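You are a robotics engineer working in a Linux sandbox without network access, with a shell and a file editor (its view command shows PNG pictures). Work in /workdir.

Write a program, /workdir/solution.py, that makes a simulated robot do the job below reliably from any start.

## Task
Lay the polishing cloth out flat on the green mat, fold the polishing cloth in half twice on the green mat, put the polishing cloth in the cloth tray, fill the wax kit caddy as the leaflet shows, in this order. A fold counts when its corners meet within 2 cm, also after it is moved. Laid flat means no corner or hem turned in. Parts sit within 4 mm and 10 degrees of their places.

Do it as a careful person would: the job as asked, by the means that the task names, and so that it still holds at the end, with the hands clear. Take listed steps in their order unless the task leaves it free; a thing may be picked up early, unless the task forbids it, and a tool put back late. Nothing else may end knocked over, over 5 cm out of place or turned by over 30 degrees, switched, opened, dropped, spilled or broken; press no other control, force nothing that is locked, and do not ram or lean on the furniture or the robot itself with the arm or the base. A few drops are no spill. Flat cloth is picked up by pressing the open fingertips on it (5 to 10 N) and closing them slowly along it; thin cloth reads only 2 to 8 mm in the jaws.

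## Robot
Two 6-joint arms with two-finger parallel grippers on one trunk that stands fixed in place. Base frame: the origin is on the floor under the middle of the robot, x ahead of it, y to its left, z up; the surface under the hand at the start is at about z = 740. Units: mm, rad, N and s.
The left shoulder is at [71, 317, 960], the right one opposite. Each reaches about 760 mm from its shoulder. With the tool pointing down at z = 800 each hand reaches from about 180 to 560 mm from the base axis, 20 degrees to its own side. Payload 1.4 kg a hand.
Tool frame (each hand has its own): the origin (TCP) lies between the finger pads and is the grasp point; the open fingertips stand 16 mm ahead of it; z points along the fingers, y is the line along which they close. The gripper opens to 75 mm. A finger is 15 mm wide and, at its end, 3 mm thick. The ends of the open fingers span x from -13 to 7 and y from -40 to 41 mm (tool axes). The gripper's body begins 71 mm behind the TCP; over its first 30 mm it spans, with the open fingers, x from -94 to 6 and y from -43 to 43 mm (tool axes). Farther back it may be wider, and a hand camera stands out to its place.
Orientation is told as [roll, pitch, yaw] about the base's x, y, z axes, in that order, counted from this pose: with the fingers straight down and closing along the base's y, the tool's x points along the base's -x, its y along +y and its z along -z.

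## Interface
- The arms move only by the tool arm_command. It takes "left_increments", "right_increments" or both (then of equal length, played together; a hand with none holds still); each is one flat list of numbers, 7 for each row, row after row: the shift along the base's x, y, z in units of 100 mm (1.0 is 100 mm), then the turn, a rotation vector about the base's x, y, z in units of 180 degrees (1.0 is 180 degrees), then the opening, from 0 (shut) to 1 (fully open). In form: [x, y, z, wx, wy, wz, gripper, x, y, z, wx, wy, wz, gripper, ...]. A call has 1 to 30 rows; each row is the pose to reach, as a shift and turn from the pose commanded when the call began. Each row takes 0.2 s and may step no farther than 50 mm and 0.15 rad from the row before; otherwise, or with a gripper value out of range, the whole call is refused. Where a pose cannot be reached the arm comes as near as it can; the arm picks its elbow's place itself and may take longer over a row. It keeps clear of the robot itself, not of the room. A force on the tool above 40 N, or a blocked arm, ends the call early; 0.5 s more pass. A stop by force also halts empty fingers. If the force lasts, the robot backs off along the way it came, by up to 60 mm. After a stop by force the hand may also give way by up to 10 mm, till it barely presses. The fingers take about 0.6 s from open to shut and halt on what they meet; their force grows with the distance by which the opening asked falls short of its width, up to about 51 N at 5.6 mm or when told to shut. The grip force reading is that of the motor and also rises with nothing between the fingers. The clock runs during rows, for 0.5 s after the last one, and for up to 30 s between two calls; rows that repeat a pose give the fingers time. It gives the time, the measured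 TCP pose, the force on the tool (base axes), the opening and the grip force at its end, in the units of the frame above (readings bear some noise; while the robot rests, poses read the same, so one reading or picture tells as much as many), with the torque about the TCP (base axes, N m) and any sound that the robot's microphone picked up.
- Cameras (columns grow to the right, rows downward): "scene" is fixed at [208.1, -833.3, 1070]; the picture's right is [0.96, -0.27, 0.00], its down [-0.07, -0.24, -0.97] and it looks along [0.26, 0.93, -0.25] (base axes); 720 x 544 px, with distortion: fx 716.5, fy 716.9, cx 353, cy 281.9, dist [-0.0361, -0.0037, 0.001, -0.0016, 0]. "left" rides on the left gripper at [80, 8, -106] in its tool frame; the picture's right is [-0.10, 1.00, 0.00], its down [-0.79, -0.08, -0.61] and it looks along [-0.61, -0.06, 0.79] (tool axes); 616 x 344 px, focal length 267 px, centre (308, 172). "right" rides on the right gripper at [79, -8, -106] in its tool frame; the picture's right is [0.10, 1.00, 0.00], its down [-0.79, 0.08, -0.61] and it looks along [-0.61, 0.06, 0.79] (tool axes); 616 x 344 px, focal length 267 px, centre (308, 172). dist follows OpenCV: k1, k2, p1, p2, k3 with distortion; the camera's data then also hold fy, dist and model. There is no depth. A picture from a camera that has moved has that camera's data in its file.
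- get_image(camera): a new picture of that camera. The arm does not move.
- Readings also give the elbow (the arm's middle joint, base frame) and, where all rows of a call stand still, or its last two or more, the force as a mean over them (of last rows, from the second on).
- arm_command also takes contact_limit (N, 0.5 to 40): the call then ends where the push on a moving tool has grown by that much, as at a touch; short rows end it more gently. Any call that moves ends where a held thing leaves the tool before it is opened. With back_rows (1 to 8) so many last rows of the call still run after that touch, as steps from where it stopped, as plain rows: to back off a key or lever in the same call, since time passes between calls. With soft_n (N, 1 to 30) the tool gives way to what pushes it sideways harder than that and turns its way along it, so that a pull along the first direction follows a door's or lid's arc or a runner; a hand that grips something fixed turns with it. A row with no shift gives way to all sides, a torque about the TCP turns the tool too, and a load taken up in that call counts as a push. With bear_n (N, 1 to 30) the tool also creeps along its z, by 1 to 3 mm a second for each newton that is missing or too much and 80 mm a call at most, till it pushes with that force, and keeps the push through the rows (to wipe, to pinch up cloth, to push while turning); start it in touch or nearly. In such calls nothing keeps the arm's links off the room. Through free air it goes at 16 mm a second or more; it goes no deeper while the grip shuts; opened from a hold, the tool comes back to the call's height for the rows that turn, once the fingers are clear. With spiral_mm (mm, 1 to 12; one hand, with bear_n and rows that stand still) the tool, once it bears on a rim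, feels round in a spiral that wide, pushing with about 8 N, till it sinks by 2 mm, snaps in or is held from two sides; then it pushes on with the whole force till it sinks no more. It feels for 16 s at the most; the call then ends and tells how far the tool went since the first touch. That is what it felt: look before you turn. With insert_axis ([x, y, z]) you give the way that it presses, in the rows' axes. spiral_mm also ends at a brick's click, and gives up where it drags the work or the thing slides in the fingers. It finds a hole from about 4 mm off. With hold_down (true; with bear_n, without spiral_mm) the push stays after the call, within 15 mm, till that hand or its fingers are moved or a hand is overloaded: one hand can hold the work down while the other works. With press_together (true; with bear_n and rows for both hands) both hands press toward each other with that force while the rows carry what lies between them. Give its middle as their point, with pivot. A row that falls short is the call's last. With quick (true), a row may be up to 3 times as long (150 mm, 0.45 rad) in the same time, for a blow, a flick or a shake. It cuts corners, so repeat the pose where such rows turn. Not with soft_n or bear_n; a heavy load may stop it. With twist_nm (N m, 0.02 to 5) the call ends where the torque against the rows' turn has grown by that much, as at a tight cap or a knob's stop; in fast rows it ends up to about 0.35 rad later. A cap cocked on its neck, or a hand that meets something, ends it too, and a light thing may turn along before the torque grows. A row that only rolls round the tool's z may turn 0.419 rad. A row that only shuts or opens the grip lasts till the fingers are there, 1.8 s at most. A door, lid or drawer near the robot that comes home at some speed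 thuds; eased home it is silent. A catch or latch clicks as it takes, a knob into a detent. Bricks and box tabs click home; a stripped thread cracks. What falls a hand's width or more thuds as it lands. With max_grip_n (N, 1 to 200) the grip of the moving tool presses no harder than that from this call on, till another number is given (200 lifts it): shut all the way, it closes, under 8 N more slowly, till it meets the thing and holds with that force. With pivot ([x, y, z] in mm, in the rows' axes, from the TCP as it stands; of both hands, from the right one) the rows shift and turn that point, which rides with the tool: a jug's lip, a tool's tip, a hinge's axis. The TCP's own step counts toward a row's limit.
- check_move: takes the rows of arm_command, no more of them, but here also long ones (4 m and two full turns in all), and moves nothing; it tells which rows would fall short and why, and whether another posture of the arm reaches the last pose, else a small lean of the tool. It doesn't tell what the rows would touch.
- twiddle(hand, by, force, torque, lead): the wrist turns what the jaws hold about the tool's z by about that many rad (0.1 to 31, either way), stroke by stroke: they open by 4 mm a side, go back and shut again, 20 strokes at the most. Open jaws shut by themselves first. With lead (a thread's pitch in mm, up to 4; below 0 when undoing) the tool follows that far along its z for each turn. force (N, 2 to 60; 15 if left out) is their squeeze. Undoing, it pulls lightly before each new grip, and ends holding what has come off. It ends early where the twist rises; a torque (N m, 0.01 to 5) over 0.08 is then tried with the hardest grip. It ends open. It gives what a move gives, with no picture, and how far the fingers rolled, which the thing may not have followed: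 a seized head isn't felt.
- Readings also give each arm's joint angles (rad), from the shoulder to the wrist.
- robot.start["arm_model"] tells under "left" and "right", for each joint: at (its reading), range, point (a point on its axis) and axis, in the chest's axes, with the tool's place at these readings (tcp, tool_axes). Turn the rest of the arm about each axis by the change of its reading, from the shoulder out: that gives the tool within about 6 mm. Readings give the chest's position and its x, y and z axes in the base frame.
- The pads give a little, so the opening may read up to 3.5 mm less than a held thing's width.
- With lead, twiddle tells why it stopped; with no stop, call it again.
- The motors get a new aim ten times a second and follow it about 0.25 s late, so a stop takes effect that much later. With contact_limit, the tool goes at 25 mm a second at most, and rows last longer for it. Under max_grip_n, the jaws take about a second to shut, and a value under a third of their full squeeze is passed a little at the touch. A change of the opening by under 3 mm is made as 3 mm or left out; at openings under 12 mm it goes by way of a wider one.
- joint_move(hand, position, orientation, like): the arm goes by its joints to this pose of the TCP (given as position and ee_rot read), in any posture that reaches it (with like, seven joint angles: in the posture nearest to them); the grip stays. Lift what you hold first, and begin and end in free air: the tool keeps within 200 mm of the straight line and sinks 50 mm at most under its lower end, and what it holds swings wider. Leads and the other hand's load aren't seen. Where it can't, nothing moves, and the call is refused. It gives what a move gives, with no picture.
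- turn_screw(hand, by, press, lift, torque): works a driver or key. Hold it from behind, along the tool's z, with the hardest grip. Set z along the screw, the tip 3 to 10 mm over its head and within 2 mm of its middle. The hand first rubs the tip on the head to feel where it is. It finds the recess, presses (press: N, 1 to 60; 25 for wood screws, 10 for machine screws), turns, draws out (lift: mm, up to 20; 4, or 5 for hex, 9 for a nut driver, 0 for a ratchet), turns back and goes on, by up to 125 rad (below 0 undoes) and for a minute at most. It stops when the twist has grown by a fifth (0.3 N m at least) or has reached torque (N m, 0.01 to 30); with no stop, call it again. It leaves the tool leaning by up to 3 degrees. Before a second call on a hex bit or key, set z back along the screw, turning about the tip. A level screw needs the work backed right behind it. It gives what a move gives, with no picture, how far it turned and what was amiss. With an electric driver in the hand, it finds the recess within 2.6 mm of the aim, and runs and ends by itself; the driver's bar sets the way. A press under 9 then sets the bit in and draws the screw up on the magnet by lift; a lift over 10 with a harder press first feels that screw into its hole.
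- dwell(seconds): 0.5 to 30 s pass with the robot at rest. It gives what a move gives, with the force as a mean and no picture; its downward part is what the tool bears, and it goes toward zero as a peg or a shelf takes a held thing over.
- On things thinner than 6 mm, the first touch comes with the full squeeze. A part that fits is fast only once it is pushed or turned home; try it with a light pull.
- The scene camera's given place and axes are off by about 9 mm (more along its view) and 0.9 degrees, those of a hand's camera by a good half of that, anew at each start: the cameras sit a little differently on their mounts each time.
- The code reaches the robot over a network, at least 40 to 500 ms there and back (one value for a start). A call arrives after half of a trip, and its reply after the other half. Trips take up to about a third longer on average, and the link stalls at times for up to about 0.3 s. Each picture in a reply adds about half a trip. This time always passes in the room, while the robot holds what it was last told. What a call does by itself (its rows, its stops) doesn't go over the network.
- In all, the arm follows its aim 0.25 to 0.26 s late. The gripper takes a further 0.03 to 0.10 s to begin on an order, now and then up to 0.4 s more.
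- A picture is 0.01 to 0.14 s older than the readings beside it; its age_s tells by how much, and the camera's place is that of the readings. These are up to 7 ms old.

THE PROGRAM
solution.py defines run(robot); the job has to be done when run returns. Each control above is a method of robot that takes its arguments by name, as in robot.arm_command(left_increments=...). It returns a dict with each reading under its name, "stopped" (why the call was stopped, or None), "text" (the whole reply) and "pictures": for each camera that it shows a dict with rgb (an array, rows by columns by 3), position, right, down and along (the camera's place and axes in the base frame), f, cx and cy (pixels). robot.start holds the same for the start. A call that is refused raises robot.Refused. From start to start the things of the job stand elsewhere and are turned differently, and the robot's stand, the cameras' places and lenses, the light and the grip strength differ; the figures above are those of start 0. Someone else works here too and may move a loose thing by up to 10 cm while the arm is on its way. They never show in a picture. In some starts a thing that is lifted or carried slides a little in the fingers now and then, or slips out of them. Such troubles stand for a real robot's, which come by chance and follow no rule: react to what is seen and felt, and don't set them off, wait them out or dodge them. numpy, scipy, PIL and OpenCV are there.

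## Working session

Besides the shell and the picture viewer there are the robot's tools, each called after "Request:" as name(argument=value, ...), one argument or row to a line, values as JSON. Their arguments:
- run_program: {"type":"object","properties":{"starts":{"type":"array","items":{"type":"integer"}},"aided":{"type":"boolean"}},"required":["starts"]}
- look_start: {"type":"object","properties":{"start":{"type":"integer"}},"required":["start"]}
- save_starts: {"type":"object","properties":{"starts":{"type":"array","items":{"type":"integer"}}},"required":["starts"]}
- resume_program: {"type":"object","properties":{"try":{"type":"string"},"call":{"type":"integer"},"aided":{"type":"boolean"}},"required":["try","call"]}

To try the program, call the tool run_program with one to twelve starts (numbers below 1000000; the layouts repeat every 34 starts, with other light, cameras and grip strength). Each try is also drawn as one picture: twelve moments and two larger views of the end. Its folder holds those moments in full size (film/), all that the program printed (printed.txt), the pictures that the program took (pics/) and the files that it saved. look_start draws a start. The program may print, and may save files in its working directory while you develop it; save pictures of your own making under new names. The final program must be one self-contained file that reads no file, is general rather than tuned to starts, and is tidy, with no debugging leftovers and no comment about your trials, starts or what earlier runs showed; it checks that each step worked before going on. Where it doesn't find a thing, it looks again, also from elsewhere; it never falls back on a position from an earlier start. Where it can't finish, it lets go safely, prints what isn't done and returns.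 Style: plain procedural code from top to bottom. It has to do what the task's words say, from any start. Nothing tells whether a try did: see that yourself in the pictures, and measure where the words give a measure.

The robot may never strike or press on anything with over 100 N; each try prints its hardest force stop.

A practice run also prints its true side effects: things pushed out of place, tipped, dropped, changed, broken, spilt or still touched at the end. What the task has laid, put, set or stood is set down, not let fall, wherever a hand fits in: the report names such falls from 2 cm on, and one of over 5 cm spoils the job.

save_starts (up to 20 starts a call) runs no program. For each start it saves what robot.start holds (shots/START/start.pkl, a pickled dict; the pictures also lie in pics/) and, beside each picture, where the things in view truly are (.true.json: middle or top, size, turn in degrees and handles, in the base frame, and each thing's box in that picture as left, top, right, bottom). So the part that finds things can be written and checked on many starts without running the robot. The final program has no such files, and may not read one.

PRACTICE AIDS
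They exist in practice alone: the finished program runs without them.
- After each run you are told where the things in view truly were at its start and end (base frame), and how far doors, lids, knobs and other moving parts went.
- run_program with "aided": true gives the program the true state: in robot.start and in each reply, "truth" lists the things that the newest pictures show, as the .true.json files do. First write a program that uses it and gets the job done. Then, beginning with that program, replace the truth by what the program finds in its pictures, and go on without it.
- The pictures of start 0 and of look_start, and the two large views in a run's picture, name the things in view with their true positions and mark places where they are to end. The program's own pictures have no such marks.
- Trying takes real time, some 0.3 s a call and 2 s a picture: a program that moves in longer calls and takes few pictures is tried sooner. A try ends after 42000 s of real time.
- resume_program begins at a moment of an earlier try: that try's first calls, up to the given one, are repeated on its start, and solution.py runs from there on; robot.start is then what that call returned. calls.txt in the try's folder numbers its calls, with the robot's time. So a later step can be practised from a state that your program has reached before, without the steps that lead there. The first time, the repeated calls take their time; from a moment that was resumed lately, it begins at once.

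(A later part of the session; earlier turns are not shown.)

```bash
cd /workdir; cat src/p3_sight.py src/p4_cloth_sight.py
```

```text
# ---------------------------------------------------------------- cameras and calibration

def project(view, points):
    local = (points - view["place"]) @ view["axes"]
    return local[..., :2] / np.maximum(local[..., 2:], 1e-3) * view["f"] + view["centre"]


def rays(view, pixels):
    flat = (np.asarray(pixels, float) - view["centre"]) / view["f"]
    return at_height(flat, 1.0) @ view["axes"].T


def on_plane(view, pixels, z):
    ray = rays(view, pixels)
    return view["place"] + ray * ((z - view["place"][2]) / np.minimum(ray[..., 2], -1e-3))[..., None]


def sample(image, pixels):
    """Colours or values of a picture at any array of pixels."""
    flat = np.asarray(pixels, np.float32).reshape(-1, 2)
    padded = np.resize(flat, (-(-len(flat) // 1000), 1000, 2))
    values = cv2.remap(image, padded, None, cv2.INTER_LINEAR, borderMode=cv2.BORDER_REPLICATE)
    return values.reshape((-1,) + image.shape[2:])[:len(flat)].reshape(pixels.shape[:-1] + image.shape[2:])


def free_pixels(hand, opening):
    """The part of a hand's picture that its own gripper does not hide."""
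    f, centre, size = state["lens"][hand]
    place, axes = camera_pose(hand, np.zeros(3), np.eye(3))
    view = {"place": place, "axes": axes, "f": f, "centre": centre}
    points = hand_points(opening)
    points = points[points[:, 0] < 10]
    mask = np.ones(size[::-1], np.uint8)
    finger = points[:, 2] > -70
    for part in (finger & (np.arange(len(points)) // 2 % 2 == 0), finger & (np.arange(len(points)) // 2 % 2 == 1), ~finger):
        cv2.fillConvexPoly(mask, cv2.convexHull(project(view, points[part]).round().astype(np.int32)), 0)
    rail = project(view, np.array([[8, -60, -62], [8, 60, -62], [8, 60, -100], [8, -60, -100.0]]))
    cv2.fillConvexPoly(mask, rail.round().astype(np.int32), 0)
    return cv2.erode(mask, np.ones((7, 7), np.uint8))


def sees(view, points):
    """Whether points fall on the free part of a picture."""
    pixels = project(view, points)
    inside = np.all((pixels > 2) & (pixels < np.array(view["free"].shape[::-1]) - 3), -1)
    return inside & (sample(view["free"], np.clip(pixels, -9, 9999)) > 0)


def behind_arm(place, points, hand, q):
    """Whether an arm hides points from a place."""
    centres, radii = padded_balls(hand, q)
    away = length(centres - place)
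    return np.any(unit(points - place) @ unit(centres - place).T > np.sqrt(np.maximum(1 - (0.85 * radii / away) ** 2, 0)), -1)


def look(hand):
    """A new picture with the best known pose of its camera."""
    picture = state["robot"].get_image(camera=hand)["pictures"][hand]
    place, turned = state["mount"][hand]
    axes = given_axes(picture) @ turned.T
    q = solve_chain(hand, picture["position"] - axes @ place, axes)
    view = {"hand": hand, "rgb": picture["rgb"], "q": read_angles(hand) if np.isnan(q).any() else q,
            "sense": read_sense(hand), "opening": jaw_width(hand), "other": read_angles(OTHER[hand]), "f": picture["f"],
            "centre": np.array([picture["cx"], picture["cy"]])}
    place_view(view)
    state["pictures"].append(view)
    view["number"] = len(state["pictures"])  #DEV
    log("  picture", view["number"], hand)  #DEV
    return view


def place_view(view):
    view["place"], view["axes"] = camera_pose(view["hand"], *true_pose(view["hand"], view["q"], view["sense"]))
    view["free"] = free_pixels(view["hand"], view["opening"])
    pixels = table_grid((0, 0), view["free"].shape[::-1], 1)
    view["free"][behind_arm(view["place"], view["place"] + rays(view, pixels), OTHER[view["hand"]], view["other"])] = 0
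    view["soft"] = cv2.GaussianBlur(view["rgb"].astype(np.float32), (0, 0), 0.8) + 4


def camera_slopes(view, target):
    """How the camera shifts and turns, relative to the target, with each number of the estimate."""
    hand = view["hand"]
    places, axes, _, tool = chain(hand, view["q"] + joint_error(hand, view["q"]))
    torque = gravity_torque(hand, view["q"])
    joints = np.vstack([np.cross(axes, view["place"] - places).T, axes.T])
    own = np.zeros((6, 30))
    own[:, OFFSET], own[:, SAG], own[:, PLAY] = joints, joints * torque, joints * np.tanh(torque / 0.05)
    own[:3, SHIFT], own[:3, CAMERA_SHIFT], own[3:, CAMERA_TURN] = np.eye(3), tool, tool
    own[:, LEAN] = np.vstack([np.cross(np.eye(3), view["place"] - SHOULDER[hand]).T, np.eye(3)])
    slopes = np.zeros((6, len(state["estimate"])))
    slopes[:, SLOTS[hand]] = own
    swing = np.cross(UP, view["place"] - at_height(errors_of(target), 0))
    slopes[:, SLOTS[target]] = -np.array([[1, 0, 0, 0, 0, 0], [0, 1, 0, 0, 0, 0], [*swing, *UP]]).T
    return slopes


def learn(slopes, miss, noise):
    """Kalman update of the estimate."""
    gain = state["doubt"] @ slopes.T @ np.linalg.inv(slopes @ state["doubt"] @ slopes.T + noise)
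    state["estimate"] = state["estimate"] + gain @ miss
    state["doubt"] = state["doubt"] - gain @ slopes @ state["doubt"]


def register(view, target, misfit, gates):
    """Fit a picture's camera to the edges of the mat or the caddy, and learn from the correction.

    misfit(view) gives each edge point's distance, in pixels, from the target's nearest edge.
    """
    slopes = camera_slopes(view, target)
    jitter = np.diag(np.r_[np.full(3, 0.7), np.full(3, 0.15 * DEG)] ** 2)
    root = np.linalg.cholesky(slopes @ state["doubt"] @ slopes.T + jitter)

    def moved(numbers):
        change = root @ numbers
        return dict(view, place=view["place"] + change[:3], axes=spun(change[3:]) @ view["axes"])

    numbers = np.zeros(6)
    for gate in gates:
        near = np.abs(misfit(moved(numbers))) < gate
        if near.sum() < 40:
            return False
        weight = min(1.0, np.sqrt(60 / near.sum())) / max(0.4, gate / 8)

        def residuals(numbers):
            miss = np.clip(misfit(moved(numbers))[near], -2 * gate, 2 * gate)
            return np.r_[weight * miss / np.sqrt(1 + (3 * miss / gate) ** 2) ** 0.5, numbers]

        fit = least_squares(residuals, numbers, method="lm", max_nfev=80)
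        numbers = fit.x
    log("   ", target, "points", near.sum(), "of", len(near), "rms %.2f" % np.std(misfit(moved(numbers))[near]), "surprise %.1f" % length(numbers), "shift", (root @ numbers)[:3], "turn", (root @ numbers)[3:] / DEG)  #DEV
    if length(numbers) > 9:
        return False
    seen = fit.jac[:-6] @ np.linalg.inv(root)
    basis, triangle = np.linalg.qr(seen)
    before = errors_of(target).copy()
    learn(triangle @ slopes, triangle @ root @ numbers - basis.T @ fit.fun[:-6], triangle @ jitter @ triangle.T + np.eye(6))
    fitted, after = moved(numbers), errors_of(target)
    swing = turn(2, after[2] - before[2])
    view["place"] = at_height(after, 0) + swing @ (fitted["place"] - at_height(before, 0))
    view["axes"] = swing @ fitted["axes"]
    return True


def place_target(target, pose, spread):
    """Start the estimate of the mat's or the caddy's place and turn afresh."""
    slot = SLOTS[target]
    state["estimate"][slot] = pose
    state["doubt"][slot, :] = state["doubt"][:, slot] = 0
    state["doubt"][slot, slot] = np.diag(np.square(spread))


def to_local(target, points):
    x, y, yaw = errors_of(target)
    return (points[..., :2] - (x, y)) @ turn(2, yaw)[:2, :2]


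def from_local(target, points):
    x, y, yaw = errors_of(target)
    return np.asarray(points, float) @ turn(2, yaw)[:2, :2].T + (x, y)


def learn_fingertips(hand):
    """Tie the camera to the fingers, whose outline is the same in all pictures of the open hand."""
    f, centre, _ = state["lens"][hand]
    images = [view["soft"] for view in state["pictures"] if view["hand"] == hand and view["opening"] > FULL_OPENING - 1]
    profile = FINGER_PROFILE[:4]
    outline = np.vstack([np.c_[np.full(4, 5.5), profile[:, 2], profile[:, 0]][::-1], [5.5, 0, TIP_AHEAD],
                         np.c_[profile[:, 1], np.zeros(4), profile[:, 0]]]) + (0, FULL_OPENING / 2, 0)
    outline = np.vstack([np.linspace(a, b, 5, endpoint=False) for a, b in zip(outline, outline[1:])])

    def expected(points, change=np.zeros(6)):
        kept = state["estimate"].copy()
        errors_of(hand)[CAMERA_SHIFT.start:] += change
        place, axes = camera_pose(hand, np.zeros(3), np.eye(3))
        state["estimate"] = kept
        return project({"place": place, "axes": axes, "f": f, "centre": centre}, points)

    miss = []
    for side in (-1, 1):
        pixels = expected(outline * (1, side, 1))
        normals = unit(across(np.gradient(pixels, axis=0)))
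        shift = np.zeros(2)
        for span, step in ((22, 1.0), (1.5, 0.25)):
            shifts = shift + table_grid((-span, -span), (span + step, span + step), step).reshape(-1, 2)
            spots = pixels + shifts[:, None]
            contrast = sum(np.sqrt(length(sample(image, spots + normals) - sample(image, spots - normals))) for image in images)
            shift = shifts[np.argmax(contrast.mean(1))]
        miss += list(shift)
    tips = np.array([[0, side * (FULL_OPENING / 2 + 2), 5.0] for side in (-1, 1)])
    slopes = np.zeros((4, len(state["estimate"])))
    slopes[:, SLOTS[hand]][:, CAMERA_SHIFT.start:] = np.array([(expected(tips, change) - expected(tips)).ravel() * 1e3 for change in np.eye(6) * 1e-3]).T
    log("  fingertips", hand, "miss", np.array(miss))  #DEV
    if abs(miss[0] - miss[2]) > 20 or abs(miss[1] - miss[3]) > 6:
        return False
    learn(slopes, np.array(miss), np.eye(4) * 0.7 ** 2)
    return True


def viewpoint(hand, points, wish, opening=0.0, ignore=(), steady=25.0):
    """A posture whose camera is near the wished place and shows the points."""
    tilt, side, spin, dx, dy, dz = combinations(np.array([-20, -8, 4, 16, 30, 45]) * DEG, np.arange(-30, 31, 15) * DEG,
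                                                np.arange(-100, 101, 25) * DEG, [0, -45, -100, -170], [0, -50, 50], [0, -45, 45])
    outward = unit(at_height(wish - SHOULDER[hand], 0))
    places = wish + dx[:, None] * outward + dy[:, None] * np.cross(UP, outward) + dz[:, None] * UP
    axes = tool_turn(bearing(places - SHOULDER[hand]), tilt, side, spin)
    offset, camera_axes = camera_pose(hand, np.zeros(3), axes)
    f, centre, size = state["lens"][hand]
    local = (points - places[:, None]) @ camera_axes
    pixels = np.clip(local[..., :2] / np.maximum(local[..., 2:], 1e-3) * f + centre, -1, size) + 1
    room = cv2.distanceTransform(np.pad(free_pixels(hand, opening), 1), cv2.DIST_L2, 3)
    shown = np.minimum(room[pixels[..., 1].astype(int), pixels[..., 0].astype(int)], 12) / 12
    if OTHER[hand] in state["holding"]:
        distinct, index = np.unique(places, axis=0, return_inverse=True)
        shown *= ~np.array([behind_arm(place, points, OTHER[hand], state["goal"][OTHER[hand]]) for place in distinct])[index.ravel()]
    cost = 900 * (1 - shown.mean(1)) + length(places - wish)
    order = np.argsort(cost)[:3000]
    q = motor_angles(hand, (places - offset)[order], axes[order])
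    cost = cost[order] + steady * np.abs(q - state["goal"][hand]).max(1)
    usable = np.nonzero(slack(q) > 0.01)[0]
    usable = usable[np.argsort(cost[usable])]
    for begin in range(0, len(usable), 60):
        batch = usable[begin:begin + 60]
        clear = (clearance(hand, q[batch], opening, tuple(ignore) + (() if OTHER[hand] in state["holding"] else ("arm",))) > 25) & (true_pose(hand, q[batch])[0][:, 2] > state.get("floor", 800))
        if clear.any():
            return q[batch[np.argmax(clear)]]
    return None


def look_from(hand, points, wish, opening=0.0):
    q = viewpoint(hand, points, np.asarray(wish, float), opening)
    if q is not None:
        travel(hand, q, opening)
    return look(hand)


# ---------------------------------------------------------------- the mat

def mat_mask(soft):
    red, green, blue = np.moveaxis(soft, -1, 0)
    return (green > red * 1.04) & (green > blue * 0.98) & (green > 35) & (green < 180) & (green < red * 1.7)


def mat_points():
    corners = np.array([[1, 1], [0, 1], [-1, 1], [-1, 0], [-1, -1], [0, -1], [1, -1], [1, 0], [0, 0]])
    return at_height(from_local("mat", corners * MAT_HALF), MAT_Z)


def mat_edge_pixels(view):
    """Pixels where the mat borders on the wood, with the direction toward the wood."""
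    mask = cv2.morphologyEx(mat_mask(view["soft"]).astype(np.uint8), cv2.MORPH_OPEN, np.ones((3, 3)))
    outlines = [c[:, 0] for c in cv2.findContours(mask, cv2.RETR_EXTERNAL, cv2.CHAIN_APPROX_NONE)[0] if cv2.contourArea(c) > 400]
    pixels = np.vstack(outlines + [np.zeros((1, 2), int)])[::2].astype(float)
    blurred = cv2.GaussianBlur(mask.astype(np.float32), (0, 0), 2.5)
    outward = -unit(sample(np.dstack([cv2.Sobel(blurred, cv2.CV_32F, 1, 0), cv2.Sobel(blurred, cv2.CV_32F, 0, 1)]), pixels))
    steps = np.arange(-3, 6.01, 0.25)
    profile = sample(view["soft"], pixels[:, None] + steps[:, None] * outward[:, None])
    red, green, blue = profile[:, -3:].mean(1).T
    wood = (red > green * 1.03) & (red < green * 1.42) & (green > blue * 1.15) & (red > profile[:, 0, 0] * 1.4)
    wood &= np.all((pixels > 6) & (pixels < np.array(mask.shape[::-1]) - 7), 1)
    rise = np.diff(profile[..., 0] + profile[..., 1], axis=1)
    weight = np.maximum(rise - 0.5 * rise.max(1, keepdims=True), 0)
    return (pixels + (weight @ (steps[1:] - 0.125) / (weight.sum(1) + 1e-9))[:, None] * outward)[wood], outward[wood]


def register_on_mat(view, gates=(8, 3, 1.5)):
    pixels, outward = mat_edge_pixels(view)
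    flat = at_height((pixels - view["centre"]) / view["f"], 1.0)
    corners = mat_points()[[0, 2, 4, 6, 0]]
    middle = mat_points()[8]

    def misfit(view):
        starts, ends = corners[:-1].copy(), corners[1:].copy()
        facing = np.sum((view["place"] - starts) * ((starts + ends) / 2 - middle), 1) > 0
        starts[facing, 2] = ends[facing, 2] = TABLE_Z
        lines = np.cross(starts - view["place"], ends - view["place"]) @ view["axes"]
        lines /= length(lines[:, :2])[:, None]
        distance = flat @ lines.T * view["f"] + 1000 * (outward @ lines[:, :2].T < 0.9)
        return distance[np.arange(len(flat)), np.argmin(np.abs(distance), 1)]

    return register(view, "mat", misfit, gates)


def table_grid(low, high, cell):
    x, y = np.meshgrid(np.arange(low[0], high[0], cell), np.arange(low[1], high[1], cell))
    return np.stack([x, y], -1)


def locate_mat(views):
    """Best place and turn of the mat's rectangle over the green that the pictures show, and its share seen."""
    cell = 8.0
    grid = table_grid((-100, -1000), (1100, 1000), cell)
    votes = np.zeros(grid.shape[:2], np.float32)
    for view in views:
        points = at_height(grid, MAT_Z)
        colours = sample(view["soft"], np.clip(project(view, points), -9, 9999))
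        wood = (colours[..., 0] > colours[..., 1] * 1.03) & (colours[..., 0] < colours[..., 1] * 1.42) & (colours[..., 1] > colours[..., 2] * 1.15)
        votes += sees(view, points) * (mat_mask(colours) * 1.0 - wood + 0.7 * cloth_mask(colours))
    votes = np.clip(votes, -1, 1)
    best = (-np.inf, None)
    for yaw in np.arange(-45, 45, 3) * DEG:
        local = table_grid((-280, -280), (281, 281), cell) @ turn(2, yaw)[:2, :2]
        kernel = np.all(np.abs(local) < MAT_HALF, -1).astype(np.float32)
        score = cv2.filter2D(votes, -1, kernel / kernel.sum(), borderType=cv2.BORDER_CONSTANT)
        best = max(best, (float(score.max()), (*grid.reshape(-1, 2)[score.argmax()], yaw)))
    return np.array(best[1]), best[0]


def cloth_mask(soft):
    red, green, blue = np.moveaxis(soft, -1, 0)
    return (red > green * 1.42) & (green > blue * 0.95) & (red > 60) & (red < green * 3.2)


def calibrate():
    """Find the mat and learn the errors of both arms from pictures of it."""
    state["floor"] = 930.0
    views = [look(hand) for hand in HANDS]
    for hand, x, y in (("right", 420, -150), ("left", 420, 150), ("right", 420, -500), ("left", 420, 500)):
        pose, share = locate_mat(views)
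        log("mat", pose[:2], pose[2] / DEG, "share %.2f" % share)  #DEV
        if share > 0.6:
            break
        spot = np.array([x, y, MAT_Z])
        views.append(look_from(hand, spot + 150 * np.array([[1, 1, 0], [1, -1, 0], [-1, 1, 0], [-1, -1, 0]]), spot + (-170, 0, 420), FULL_OPENING))
    else:
        pose, share = locate_mat(views)
        if share < 0.4:
            raise GiveUp("the green mat was not found")
    place_target("mat", pose, (25, 25, 4 * DEG))
    for hand in sorted(HANDS, key=lambda name: length(SHOULDER[name][:2] - pose[:2])):
        sign = 1 if hand == "left" else -1
        if arms_gap(hand, state["goal"][hand], state["goal"][OTHER[hand]]) < 400:
            park(OTHER[hand])
        fitted, tips = 0, False
        for number, offset in enumerate(((-230, 60, 400), (-60, 200, 360), (-120, -120, 330), (-200, 160, 300), (-40, 40, 420),
                                         (-150, 250, 420), (-250, -60, 330), (-100, 100, 300))):
            view = look_from(hand, mat_points(), mat_points()[8] + np.array(offset) * (1, sign, 1), FULL_OPENING)
            fitted += register_on_mat(view, (8, 3, 1.5) if fitted > 1 else (50, 25, 10, 4, 1.5))
            tips = tips or (number >= 3 and learn_fingertips(hand))
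            if fitted >= 4 and tips:
                break
        else:
            raise GiveUp("the %s camera could not be calibrated on the mat" % hand)
    log("mat", errors_of("mat")[:2], errors_of("mat")[2] / DEG)  #DEV


# ---------------------------------------------------------------- seeing the cloth

def cloth_outline(views):
    """The outline of the cloth on the mat's plane, at steps of 2 mm, anticlockwise; or None."""
    cell, middle = 1.5, errors_of("mat")[:2]
    grid = table_grid(middle - (300, 480), middle + (300, 380), cell)
    points = at_height(grid, MAT_Z + 2)
    on_mat = np.all(np.abs(to_local("mat", grid)) < MAT_HALF - 4, -1)
    cloth, bare = np.zeros(on_mat.shape, bool), np.zeros(on_mat.shape, bool)
    for view in views:
        colours = sample(view["soft"], np.clip(project(view, points), -9, 9999))
        red, green, blue = np.moveaxis(colours, -1, 0)
        orange = cloth_mask(colours) | (on_mat & (red > green * 1.27) & (red > 70))
        seen = sees(view, points)
        cloth |= seen & orange
        bare |= seen & ~orange & np.where(on_mat, mat_mask(colours), (green > blue * 1.15) | (blue > red * 1.3))
    mask = cv2.morphologyEx((cloth & ~bare).astype(np.uint8), cv2.MORPH_CLOSE, np.ones((3, 3)))
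    mask = cv2.morphologyEx(mask, cv2.MORPH_OPEN, np.ones((3, 3)))
    outlines = [c for c in cv2.findContours(mask, cv2.RETR_EXTERNAL, cv2.CHAIN_APPROX_NONE)[0] if cv2.contourArea(c) * cell ** 2 > 2500]
    if not outlines:
        return None
    outline = grid[0, 0] + cell * max(outlines, key=cv2.contourArea)[::-1, 0]
    outline = gaussian_filter1d(outline, 1.0, axis=0, mode="wrap")
    closed = np.vstack([outline, outline[:1]])
    along = np.r_[0, np.cumsum(length(np.diff(closed, axis=0)))]
    return np.stack([np.interp(np.arange(0, along[-1], 2.0), along, column) for column in closed.T], -1)


def area_of(outline):
    return cv2.contourArea(outline.astype(np.float32))


def tips_of(outline):
    """The outline's peaks: place, sides, outward direction, angle, and how far the sides are from straight."""
    reach = 16
    before, after = np.roll(outline, reach, 0) - outline, np.roll(outline, -reach, 0) - outline
    angle = (bearing(before) - bearing(after)) % (2 * np.pi)
    tips = []
    for index in np.nonzero((angle < 140 * DEG) & (angle == minimum_filter1d(angle, 21, mode="wrap")))[0]:
        crooked = max(np.abs((outline[(index + way * np.arange(2, reach)) % len(outline)] - outline[index]) @ across(unit(side))).max()
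                      for way, side in ((-1, before[index]), (1, after[index])))
        sides = unit([before[index], after[index]])
        tips.append({"xy": outline[index], "sides": sides, "out": -unit(sides.sum(0)), "angle": angle[index], "crooked": crooked})
    return tips


def near_hand():
    return "left" if errors_of("mat")[1] > 20 else "right"


def outward_of(outline):
    return -across(unit(np.roll(outline, -3, 0) - np.roll(outline, 3, 0)))


def unseen_of(views, points):
    """Those points of the mat that no picture shows clearly."""
    shown = [np.all([sees(view, at_height(points + shift, MAT_Z)) for shift in ((4, 4), (4, -4), (-4, 4), (-4, -4))], 0) for view in views]
    return points[~np.any(shown, 0)]


def survey(hand, spot, radius, height):
    """Look down on the mat round a spot, and again where the cloth's border was hidden.

    Gives the outline, those of its tips that lie there in clear view, and the pictures.
    """
    points = spot + table_grid((-240, -240), (241, 241), 30).reshape(-1, 2)
    points = points[(length(points - spot) < radius) & np.all(np.abs(to_local("mat", points)) < MAT_HALF + 35, 1)]
    views, wanted, hidden = [], points, np.zeros((0, 2))
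    for _ in range(4):
        views.append(look_from(hand, at_height(wanted, MAT_Z), at_height(wanted.mean(0) - (30, 0), MAT_Z + height), FULL_OPENING))
        register_on_mat(views[-1])
        outline = cloth_outline(views)
        if outline is None:
            wanted = unseen_of(views, points)
        else:
            hidden = unseen_of(views, outline + 5 * outward_of(outline))
            wanted = hidden[length(hidden - spot) < radius][::4]
            wanted = (wanted[:, None] + [(0, 0), (35, 0), (-35, 0), (0, 35), (0, -35)]).reshape(-1, 2)
        if not len(wanted):
            break
    tips = [] if outline is None else [tip for tip in tips_of(outline)
                                       if length(tip["xy"] - spot) < radius and length(hidden - tip["xy"]).min(initial=99) > 25]
    state.setdefault("surveys", []).append([view["number"] for view in views])  #DEV
    cloth_truth("survey", (hand, OTHER[hand], "scene"))  #DEV
    log("SURVEY", len(state["surveys"]) - 1, hand, len(views), to_local("mat", spot), [(*to_local("mat", tip["xy"]).round().astype(int).tolist(), int(tip["angle"] / DEG), round(float(tip["crooked"]), 1)) for tip in tips])  #DEV
    return outline, tips, views


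def survey_cloth():
    """The cloth's outline and tips, with both hands clear of it."""
    park(OTHER[near_hand()])
    outline, tips, _ = survey(near_hand(), errors_of("mat")[:2], 400, 390)
    if outline is None:
        raise GiveUp("the cloth was not found")
    return outline, tips


def hem_trace(views, tip, side):
    """How clearly a hem runs on from a tip along its side, across the cloth that lies under it."""
    along, aside = np.arange(20, 135, 3.0)[:, None, None], np.arange(-14, 14.1, 0.7)[:, None]
    best = 0.0
    for view, way in itertools.product(views, heading(bearing(side) + np.arange(-7, 8) * DEG)):
        points = at_height(tip["xy"] + 55 * side + along * way + aside * across(way), MAT_Z + 3)
        shown = sees(view, points).all(1)
        if shown.sum() >= 20:
            shade = np.log(sample(view["soft"], project(view, points[shown])).sum(-1))
            step = shade[:, 4:] - shade[:, :-4]
            best = max(best, np.abs(np.clip(step - gaussian_filter1d(step, 5, axis=1), -0.06, 0.06).mean(0)).max())
    return best


def point_inside(outline, target, depth):
    """The point nearest to a target that lies that deep inside the outline."""
    points = np.vstack([outline - depth * outward_of(outline), target])
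    depths = np.array([cv2.pointPolygonTest(outline.astype(np.float32), tuple(point), True) for point in points])
    return points[np.argmin(length(points - target) + 20 * np.maximum(depth - 1 - depths, 0))]


def fit_rectangle(outline):
    """Corners of the least rectangle round the outline, anticlockwise and beginning with a long side."""
    corners = cv2.boxPoints(cv2.minAreaRect(outline.astype(np.float32))).astype(float)
    if (corners[2] - corners[1]) @ across(corners[1] - corners[0]) < 0:
        corners = corners[::-1]
    return np.roll(corners, int(length(corners[1] - corners[0]) < length(corners[2] - corners[1])), 0)
```

```bash
cd /workdir; cat src/p5_cloth.py
```

```text
# ---------------------------------------------------------------- pinching and laying the cloth

def pinch_options(hand, points, closing, changes, later=(), opening=RIDGE_OPENING):
    """Ways to gather a ridge round a point, with the jaws closing along a bearing or changed from it; the best first.

    later lists where the hand is to go with the cloth and by how much it is to turn it till then.
    """
    index, flip, tilt = combinations(np.arange(len(changes)), [0, np.pi], np.arange(-40, 43, 4) * DEG)
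    change, point = changes[index], np.broadcast_to(points, (len(changes), 2))[index]
    yaw = closing + change + flip - np.pi / 2
    axes = tool_turn(yaw, tilt)
    places = at_height(point, MAT_Z + 2.5) - apply(axes, np.c_[5.5 * np.clip(tilt * 20, -1, 1), 0 * tilt, 0 * tilt + TIP_AHEAD])
    q = np.array([motor_angles(hand, places + rise * UP, axes) for rise in (0, 45)])
    cost = 0.7 * np.abs(tilt) + np.abs(change) * (opening > 0) + 0.15 * np.abs(q[0, :, 5])
    for xy, turning in later:
        cost += 1.5 / len(later) * np.maximum(np.abs(wrapped(yaw + turning - bearing(xy - SHOULDER[hand][:2]))) - 1.75, 0)
    usable = np.nonzero((slack(q).min(0) > 0.01) & (slack(q[0] + yielding(hand, q[0], -PINCH_PUSH * UP)) > -0.02))[0]
    gap = np.zeros(0)
    if len(usable):
        gap = clearance(hand, q[:, usable], opening + 8, ("arm",)).min(0)
        if OTHER[hand] in state["holding"]:
            gap = np.minimum(gap, arms_gap(hand, q[:, usable], state["goal"][OTHER[hand]]).min(0))
    cost[usable] += np.maximum(25 - gap, 0) / 25
    return [{"cost": cost[k], "point": point[k], "place": places[k], "axes": axes[k], "opening": opening, "yaw": yaw[k], "tilt": tilt[k],
             "change": change[k],  #DEV
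             "q": q[0, k], "fingers": point[k] + np.outer([-opening / 2, opening / 2], heading(closing + change[k]))}
            for k in sorted(usable[gap > 6], key=lambda k: cost[k])]


def leeway(degrees):
    return np.arange(-degrees, degrees + 1, 7.5) * DEG


def best_pair(options, count=40):
    """The best pinches for both hands that leave a gap between the arms, and their cost; or None."""
    left, right = (options[hand][:count] for hand in HANDS)
    if not left or not right:
        return None
    gap = arms_gap("left", np.array([plan["q"] for plan in left])[:, None], np.array([plan["q"] for plan in right]))
    cost = np.add.outer([plan["cost"] for plan in left], [plan["cost"] for plan in right]) + np.maximum(25 - gap, 0) / 25
    i, j = np.unravel_index(np.argmin(np.where(gap > 3, cost, np.inf)), cost.shape)
    return {"cost": cost[i, j], "plans": {"left": left[i], "right": right[j]}} if gap[i, j] > 3 else None


def press(plans, push, within=9.0):
    """Set the fingertips down on the cloth, and once more if they come to stand too far from their places."""
    for hand in sorted(plans, key=lambda name: name != near_hand()):
        plan = state["holding"][hand] = plans[hand]
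        if length(goal_pose(hand)[0] - plan["place"]) > 45:
            travel(hand, motor_angles(hand, plan["place"] + 45 * UP, plan["axes"]), plan["opening"])
    aims = {hand: plan["place"] for hand, plan in plans.items()}
    for _ in range(2):
        play({hand: line_rows(hand, state["goal"][hand], aim + 14 * UP, plans[hand]["axes"], 16) for hand, aim in aims.items()})
        settle(aims, 1.5, 2)
        play({hand: motor_angles(hand, *straight(goal_pose(hand), (aim, plans[hand]["axes"]), 2)) for hand, aim in aims.items()},
             rest=2, push=push * np.array([0, 0.2, 0.6, 1]))
        misses = {hand: at_height(tool_pose(hand)[0] - plans[hand]["place"], 0) for hand in aims}
        aims = {hand: aims[hand] - 0.6 * miss for hand, miss in misses.items() if length(miss) > within}
        if not aims:
            break
    for hand in plans:  #DEV
        look(hand)["tag"] = "pinch"  #DEV


def gather(plans, push):
    """Close the pressing fingers slowly along the cloth, with a plan's shift if it has one. Gives the hands' last poses."""
    poses = {hand: (goal_pose(hand)[0] + plan.get("shift", 0), plan["axes"]) for hand, plan in plans.items()}
    for _ in range(3):
        counts = {hand: max(int(jaw_width(hand) / 3.9), 1) for hand in plans}
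        if play({hand: motor_angles(hand, *straight(goal_pose(hand), poses[hand], count)) for hand, count in counts.items()},
                {hand: np.linspace(jaw_width(hand), 0, count + 1)[1:] for hand, count in counts.items()}, rest=2, push=push):
            break
    return poses


def pinch(plans, lift=25.0, within=9.0, push=PINCH_PUSH):
    """Gather a ridge and lift it a little. Tells whether every hand holds cloth."""
    press(plans, push, within)
    play({hand: motor_angles(hand, place + np.outer([0, 0.4, 1], lift * UP), axes) for hand, (place, axes) in gather(plans, push).items()})
    for hand in plans:  #DEV
        look(hand)["tag"] = "lifted"  #DEV
    log("PINCHED", [(hand, jaw_width(hand), int(plan["change"] / DEG), int(plan["yaw"] / DEG), int(plan["tilt"] / DEG)) for hand, plan in plans.items()])  #DEV
    return holds()


def slide_pressing(shifts, push):
    """Slide the pressing fingertips along the mat, making up for what friction holds them back, and ease off."""
    poses = {hand: goal_pose(hand) for hand in shifts}
    way = unit(sum(shifts.values()))
    aims = {hand: poses[hand][0] + at_height(shift, 0) for hand, shift in shifts.items()}
    ends, count = dict(aims), int(max(length(shift) for shift in shifts.values()) / 9) + 2
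    for _ in range(3):
        rows = {hand: motor_angles(hand, *straight(goal_pose(hand), (aim, poses[hand][1]), count)) for hand, aim in aims.items()}
        if min(slack(q).min() for q in rows.values()) < 0 or not play(rows, push=push, drag=0.8 * way):
            break
        short = {hand: np.clip((end - tool_pose(hand)[0])[:2] @ way, 0, 12) for hand, end in ends.items()}
        aims, count = {hand: aim + at_height(short[hand] * way, 0) for hand, aim in aims.items()}, 2
        if max(short.values()) < 4:
            break
    for hand in shifts:  #DEV
        look(hand)["tag"] = "slid"  #DEV
    play({hand: read_angles(hand) for hand in shifts}, rest=1, push=0.3 * push)


def holds():
    return all(jaw_width(hand) > 0.6 for hand in state["holding"])


def let_go(hands=HANDS, opening=40.0, ignore=()):
    """Open those of the hands that hold the cloth and draw them up."""
    hands = [hand for hand in hands if hand in state["holding"]]
    if not hands:
        return
    if any(state["grip"][hand] < opening for hand in hands):
        play({}, {hand: opening * np.array([0.3, 0.6, 1]) for hand in hands})
    for hand in hands:  #DEV
        look(hand)["tag"] = "opened"  #DEV
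    carry({hand: [goal_pose(hand)[0] + 75 * UP] for hand in hands}, 20, ignore=ignore)
    for hand in hands:
        del state["holding"][hand]


def mat_way(angle):
    return heading(errors_of("mat")[2] + angle)


def laying_stops(ends, axes, way, hang, drag, finish=((9, 26), (0, 5))):
    """The hands' points for laying a hanging cloth down along a way, shifted along it where reach demands.

    The lower hem touches down while gliding, so that it trails and does not roll under.
    """
    stops, shifts = [], []
    for behind, height in ((hang + drag, hang + 35), (hang + drag, hang + 10), (hang + drag / 2, hang - 13),
                           (hang / 2 + drag / 2, hang / 2 + 10), (drag / 2 + 10, 30), *finish):
        points = {hand: at_height(end - behind * way, MAT_Z + TIP_AHEAD + height) for hand, end in ends.items()}
        beyond = np.maximum(to_local("mat", np.array(list(points.values()))).max(0) - MAT_HALF - 5, 0)
        points = {hand: point - turn(2, errors_of("mat")[2]) @ at_height(beyond, 0) for hand, point in points.items()}
        shifts.append(within_reach(points, axes, way) or 0.0)
        stops.append({hand: point + shifts[-1] * at_height(way, 0) for hand, point in points.items()})
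    log("shifts", shifts)  #DEV
    return stops


def lift_and_lay(stops, axes):
    """Lift the pinched cloth till it hangs free and lay it down through the stops. Tells whether it is still held."""
    top = stops[0]
    rise = {hand: at_height(0.6 * goal_pose(hand)[0] + 0.4 * top[hand], 0.3 * goal_pose(hand)[0][2] + 0.7 * top[hand][2]) for hand in top}
    carry({hand: [rise[hand], top[hand]] for hand in top}, 30, axes)
    cloth_truth("hanging")  #DEV
    laid = carry({hand: [stop[hand] for stop in stops[1:]] for hand in top}, 22, axes)
    cloth_truth("held")  #DEV
    for hand in top:  #DEV
        look(hand)["tag"] = "held"  #DEV
    return laid and holds()


def brush(points, shifts):
    """Press the shut fingers of both hands on points of the cloth and slide them. Tells whether that was in reach."""
    options = {}
    for hand in HANDS:
        plans = pinch_options(hand, points[hand], 0.0, leeway(90)[::2], opening=0.0)
        if not plans:
            return False
        beyond = at_height(shifts[hand] + 12 * unit(shifts[hand]), 0)
        ends = motor_angles(hand, np.array([plan["place"] for plan in plans]) + beyond, np.array([plan["axes"] for plan in plans]))
        gaps = clearance(hand, ends, 8.0, ("arm",))
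        options[hand] = sorted((dict(plan, cost=plan["cost"] + max(40 - gap, 0) / 25) for plan, end, gap in zip(plans, ends, gaps)
                                if slack(end) > 0.01 and gap > 12), key=lambda plan: plan["cost"])
    pair = best_pair(options)
    if pair is None:
        return False
    log("ACT brush", [to_local("mat", point) for point in points.values()], shifts, [(int(plan["yaw"] / DEG), int(plan["tilt"] / DEG)) for plan in pair["plans"].values()])  #DEV
    press(pair["plans"], BRUSH_PUSH)
    slide_pressing(shifts, BRUSH_PUSH)
    let_go(opening=0.0)
    return True


# ---------------------------------------------------------------- spreading the cloth

def flaw(tip):
    """How unlike a true corner of the cloth a tip looks."""
    return max(0, tip["angle"] - 95 * DEG) / (12 * DEG) + max(0, 85 * DEG - tip["angle"]) / (30 * DEG) + min(tip["crooked"], 5) / 4


def later_turns(course, toward):
    return [(xy, facing - toward[name]) for name, (xy, facing) in course.items()]


def tail_options(hand, tip, course, deeper):
    """Ridges that lead into a gathered tip of the cloth.

    course tells, for each coming lay, where the hand is to go and to which bearing the cloth is to stretch from it.
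    """
    toward = {"tail": bearing(-tip["out"])}
    return [dict(plan, toward=toward) for plan in pinch_options(hand, tip["xy"] - (TIP_INSET + deeper) * tip["out"],
                                                                toward["tail"] + np.pi / 2, leeway(90), later_turns(course, toward))]


def corner_options(hand, tip, guide, course, deeper):
    """Ridges along the long hem, which leaves the corner more nearly along guide, with both fingertips just inside."""
    hem, edge = tip["sides"][np.argsort(-tip["sides"] @ guide)]
    inward = unit([edge - (edge @ hem) * hem, hem - (edge @ hem) * edge])
    closing, changes = bearing(inward[0]), leeway(90)
    toward = {"hem": bearing(hem), "diagonal": bearing(2 * hem + edge)}
    depths = (FLAP + deeper, EDGE + deeper) + RIDGE_OPENING / 2 * np.abs(heading(closing + changes) @ inward.T)
    plans = pinch_options(hand, tip["xy"] + depths @ np.linalg.inv(inward).T, closing, changes, later_turns(course, toward))
    return [dict(plan, toward=toward, lost=np.max((plan["fingers"] - tip["xy"]) @ np.array([hem, edge]).T, 0)) for plan in plans]


def take_tip(hand, tips, options):
    """Pinch the first of the tips that is in reach; after a miss look again and go further inside. Tells whether that worked."""
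    for deeper in (0.0, 5.0, 10.0):
        for tip in tips:
            plans = options(tip, deeper)
            if plans:
                break
        else:
            return False
        log("ACT take", hand, to_local("mat", tip["xy"]))  #DEV
        if pinch({hand: plans[0]}):
            return True
        let_go([hand])
        if not holds():
            return False
        tips = sorted(survey(hand, tip["xy"], 90, 300)[1], key=lambda other: 15 * flaw(other) + length(other["xy"] - tip["xy"]))
    return False


def course_of(name, middle, way, span):
    """For each hand its end of a span that lies across a way, and the bearing from there to the other hand."""
    line = across(way) * np.sign(way @ mat_way(0))
    return {hand: {name: (middle + sign * span / 2 * line, bearing(-sign * line))} for hand, sign in zip(HANDS, (1, -1))}


def lay(courses, way, hang, drag, **finish):
    """Hang the cloth from the hands, turn it as their courses tell, and lay it down along a way."""
    ends, axes = {}, {}
    for hand, course in courses.items():
        grip = state["holding"][hand]
        (ends[hand], turning), = later_turns(course, grip["toward"])
        axes[hand] = tool_turn(grip["yaw"] + turning)
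    log("LAY", [to_local("mat", end) for end in ends.values()])  #DEV
    return lift_and_lay(laying_stops(ends, axes, way, hang, drag, **finish), axes)


def near_x(least):
    """The mat's x nearest to the robot at which a hand can still pinch."""
    return max(least, 265 - errors_of("mat")[0])


def triangle_place(depth):
    """Where the middle of the fold is to lie, and the way to lay it, so that both hands reach peaks that deep behind it."""
    y = errors_of("mat")[1]
    way = mat_way(np.sign(y) * np.interp(abs(y), (50, 250), (0, 25 * DEG)))
    return from_local("mat", (near_x(-135), -np.sign(y) * np.interp(abs(y), (50, 250), (0, 85)))) + depth * way, way


def draw_out(outline, tips):
    """Drag the cloth by one tip after the other, till it hangs by a corner and trails the opposite one; take that too.

    Gives the length between the two hands, or None.
    """
    near = near_hand()
    far, side = OTHER[near], 1 if near == "left" else -1
    tail = from_local("mat", (near_x(-115), -side * np.interp(side * errors_of("mat")[1], (0, 150), (135, 165))))
    way = unit(from_local("mat", (110, side * 195)) - tail)
    end = tail + 425 * way
    course = {"tail": (end, bearing(-way))}
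    tips = sorted(tips, key=lambda tip: 40 * flaw(tip) - length(tip["xy"] - outline.mean(0)))
    for least in (420, 385, 385, 385):
        park(far)
        if not (take_tip(near, tips, lambda tip, deeper: tail_options(near, tip, course, deeper)) and lay({near: course}, way, 425, 45)):
            return None
        held = tool_pose(near)[0][:2]
        tips = sorted(survey(far, tail + 60 * way, 150, 320)[1], key=lambda tip: 10 * flaw(tip) - length(tip["xy"] - held))
        log("TAIL", [int(length(tip["xy"] - held)) for tip in tips])  #DEV
        if tips and length(tips[0]["xy"] - held) > least:
            later = course_of("tail", *triangle_place(230), 410)[far]
            taken = take_tip(far, tips[:1], lambda tip, deeper: tail_options(far, tip, later, deeper))
            return min(length(state["holding"][far]["point"] - held) + 20, DIAGONAL - 2 * TIP_INSET + 6) if taken else None
        let_go()
    return None


def peaks_among(tips, middle, way):
    """The tips that can be the free corners of a cloth folded along a diagonal, the best first."""
    peaks = [tip for tip in tips if (middle - tip["xy"]) @ way > 130 and abs((tip["xy"] - middle) @ across(way)) < 170]
    return sorted(peaks, key=lambda tip: 20 * flaw(tip) + (tip["xy"] - middle) @ way)


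def take_peaks(middle, way, courses):
    """Take both free corners of the folded triangle, the upper one first. Gives the hand that has that one, or None."""
    spot = middle - 200 * way
    park(OTHER[near_hand()])
    _, tips, views = survey(near_hand(), spot, 150, 300)
    peaks = sorted(peaks_among(tips, middle, way)[:2], key=lambda tip: -tip["xy"] @ across(way))
    guides = {"left": -across(way), "right": across(way)}
    if len(peaks) == 2:
        traces = [hem_trace(views, tip, tip["sides"][np.argmax(tip["sides"] @ guides[hand])]) for hand, tip in zip(HANDS, peaks)]
        log("TRACES", np.array(traces) * 1000)  #DEV
        upper = "right" if traces[1] > 1.3 * traces[0] else "left"
        peaks = [peaks[HANDS.index(upper)]]
    elif peaks:
        upper = "left" if (peaks[0]["xy"] - middle) @ across(way) > 0 else "right"
    else:
        return None
    lower = OTHER[upper]
    park(lower)
    if not take_tip(upper, peaks, lambda tip, deeper: corner_options(upper, tip, guides[upper], {"diagonal": courses[upper]["diagonal"]}, deeper)):
        return None
    grip = state["holding"][upper]
    depth = (middle - grip["point"]) @ way
    over = [at_height(grip["point"] + share * depth * way - aside * guides[upper], MAT_Z + rise * depth)
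            for share, rise, aside in ((0.25, 0.62, 0), (0.7, 0.97, 8), (1.25, 1.0, 15))]
    carry({upper: over}, 25, {upper: tool_turn(grip["yaw"] + 0.5 * wrapped(courses[upper]["diagonal"][1] - grip["toward"]["diagonal"]))})
    peaks = peaks_among(survey(lower, spot - 42 * guides[lower], 110, 300)[1], middle, way)
    return upper if take_tip(lower, peaks, lambda tip, deeper: corner_options(lower, tip, guides[lower], courses[lower], deeper)) else None


def nearest_hem():
    """The mat's x nearest to the robot at which the flat cloth may begin."""
    return max(215 - errors_of("mat")[0], 3 - MAT_HALF[0])


def hem_courses(span=LONG - 20):
    x, y, _ = errors_of("mat")
    return course_of("hem", from_local("mat", (-40 - 0.15 * x, np.clip(-y / 10, -12, 12))), -mat_way(0), span)


def lay_by_hem():
    """Lay the cloth toward the robot by the ends of a long hem.

    The hands back up as they come down, so that the hem falls outward; then they spread their ridges and draw the cloth taut.
    """
    span = LONG + 4 - sum(grip["lost"][0] for grip in state["holding"].values())
    if not lay(hem_courses(span), -mat_way(0), SHORT - FLAP - RIDGE_OPENING, 70, finish=state["finish"]):
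        return False
    way, back = -mat_way(0), state["finish"][-1][0]
    poses = {hand: goal_pose(hand) for hand in HANDS}
    ends = {hand: (at_height(place[:2] + RIDGE_OPENING / 2 * way, MAT_Z + 3 - TIP_AHEAD * axes[2, 2]), axes) for hand, (place, axes) in poses.items()}
    play({hand: state["goal"][hand] for hand in HANDS}, rest=1, push=BRUSH_PUSH * np.array([0.5, 1]))
    play({hand: motor_angles(hand, *straight(poses[hand], ends[hand], 8)) for hand in HANDS},
         {hand: np.linspace(0, RIDGE_OPENING, 9)[1:] for hand in HANDS}, push=BRUSH_PUSH)
    cloth_truth("spread")  #DEV
    room = min(to_local("mat", place)[0] for place, _ in ends.values()) - RIDGE_OPENING / 2 - FLAP - nearest_hem()
    slide_pressing({hand: np.clip(room, 5, back + 32) * way - sign * 4 * across(way) for hand, sign in zip(HANDS, (1, -1))}, BRUSH_PUSH)
    return True


def open_up(outline, tips):
    """Find the corners of a crumpled cloth, and lay it down by a long hem. Tells whether that worked.

    Dragged by a corner the cloth trails the opposite one. Laid by these two it shows the other two as peaks,
    and laid by those it shows the first two again, now unfolded; one of each pair makes a long hem.
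    """
    span = draw_out(outline, tips)
    middle, way = triangle_place(230)
    if not (span and lay(course_of("tail", middle, way, span), way, 225, 70)):
        return False
    middle = (tool_pose("left")[0] + tool_pose("right")[0])[:2] / 2
    let_go()
    second = triangle_place(215)
    courses = {hand: {**course_of("diagonal", *second, 375)[hand], **hem_courses()[hand]} for hand in HANDS}
    free = take_peaks(middle, way, courses)
    if not free:
        return False
    span = 4 + length((LONG, SHORT) - sum(grip["lost"] for grip in state["holding"].values()))
    if not lay(course_of("diagonal", *second, span), way, 215, 70):
        return False
    middle = (tool_pose("left")[0] + tool_pose("right")[0])[:2] / 2
    guide = across(way) * (1 if free == "right" else -1)
    let_go([free])
    spot = middle - 214 * way - 90 * guide
    peaks = [tip for tip in peaks_among(survey(free, spot + 20 * way, 110, 300)[1], middle, way) if (tip["xy"] - middle) @ guide < 0]
    return take_tip(free, peaks, lambda tip, deeper: corner_options(free, tip, guide, hem_courses()[free], deeper)) and lay_by_hem()


def corners_of(outline):
    """The outline's outermost points: near left, near right, far right and far left."""
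    corners = fit_rectangle(outline)
    ahead = frame_of(outline)[1]
    return np.array([outline[np.argmax(outline @ (x * ahead + y * across(ahead)))] for x, y in ((-1, 1), (-1, -1), (1, -1), (1, 1))])


def lies_flat(outline):
    corners = corners_of(outline)
    sides, diagonals = length(np.roll(corners, -1, 0) - corners), length(corners[:2] - corners[2:])
    log("CORNERS", to_local("mat", corners).round().astype(int).tolist(), "sides", sides.round(), diagonals.round(), "area %.3f" % (area_of(outline) / (LONG * SHORT)))  #DEV
    return (np.all(sides > (LONG - 16, SHORT - 13, LONG - 16, SHORT - 13)) and diagonals.min() > DIAGONAL - 19
            and area_of(outline) > 0.955 * LONG * SHORT and np.all(np.abs(to_local("mat", corners)) < MAT_HALF + 5))


def depth_of(outline):
    """The least depth of a nearly flat cloth from its near to its far hem."""
    middle, ahead = frame_of(outline)
    return min(length(border(outline, point, ahead) - border(outline, point, -ahead)) for point in middle + np.outer([-130, 0, 130], across(ahead)))


def pull_taut(outline, way):
    """Slide the near (-1) or the far (1) corners outward, till the cloth is taut and on the mat. Tells whether that was in reach."""
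    corners, ahead = corners_of(outline), frame_of(outline)[1]
    local = to_local("mat", corners)
    room = (local[:2, 0].min() - nearest_hem() if way < 0 else MAT_HALF[0] - local[2:, 0].max()) + 8
    off_mat = np.max(-way * local[:, 0]) - MAT_HALF[0] + 8
    distance = min(SHORT - depth_of(outline) + max(off_mat, 12), room, 100)
    aside = np.clip(0, -MAT_HALF[1] + 6 - local[:, 1].min(), MAT_HALF[1] - 6 - local[:, 1].max())
    for short in np.arange(0, 100, 35):
        points = {hand: point_inside(outline, corner - way * short * ahead, 14) for hand, corner in zip(HANDS, corners[[0, 1] if way < 0 else [3, 2]])}
        if distance > 8 and brush(points, {hand: way * distance * ahead + (aside + sign * 6) * across(ahead) for hand, sign in zip(HANDS, (1, -1))}):
            return True
    return False


def roomier_way(outline):
    x = to_local("mat", corners_of(outline))[:, 0]
    return -1 if x[:2].min() - nearest_hem() > MAT_HALF[0] - x[2:].max() else 1


def lay_again(outline, tips):
    """Take a nearly flat cloth by its near corners and lay it afresh. Tells whether that worked."""
    ahead = frame_of(outline)[1]
    for hand, corner, guide in zip(HANDS, corners_of(outline), (-across(ahead), across(ahead))):
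        near = [tip for tip in tips if length(tip["xy"] - corner) < 45] or [{"xy": corner, "sides": np.array([guide, ahead])}]
        if not take_tip(hand, near, lambda tip, deeper: corner_options(hand, tip, guide, hem_courses()[hand], deeper)):
            return False
    return lay_by_hem()
```

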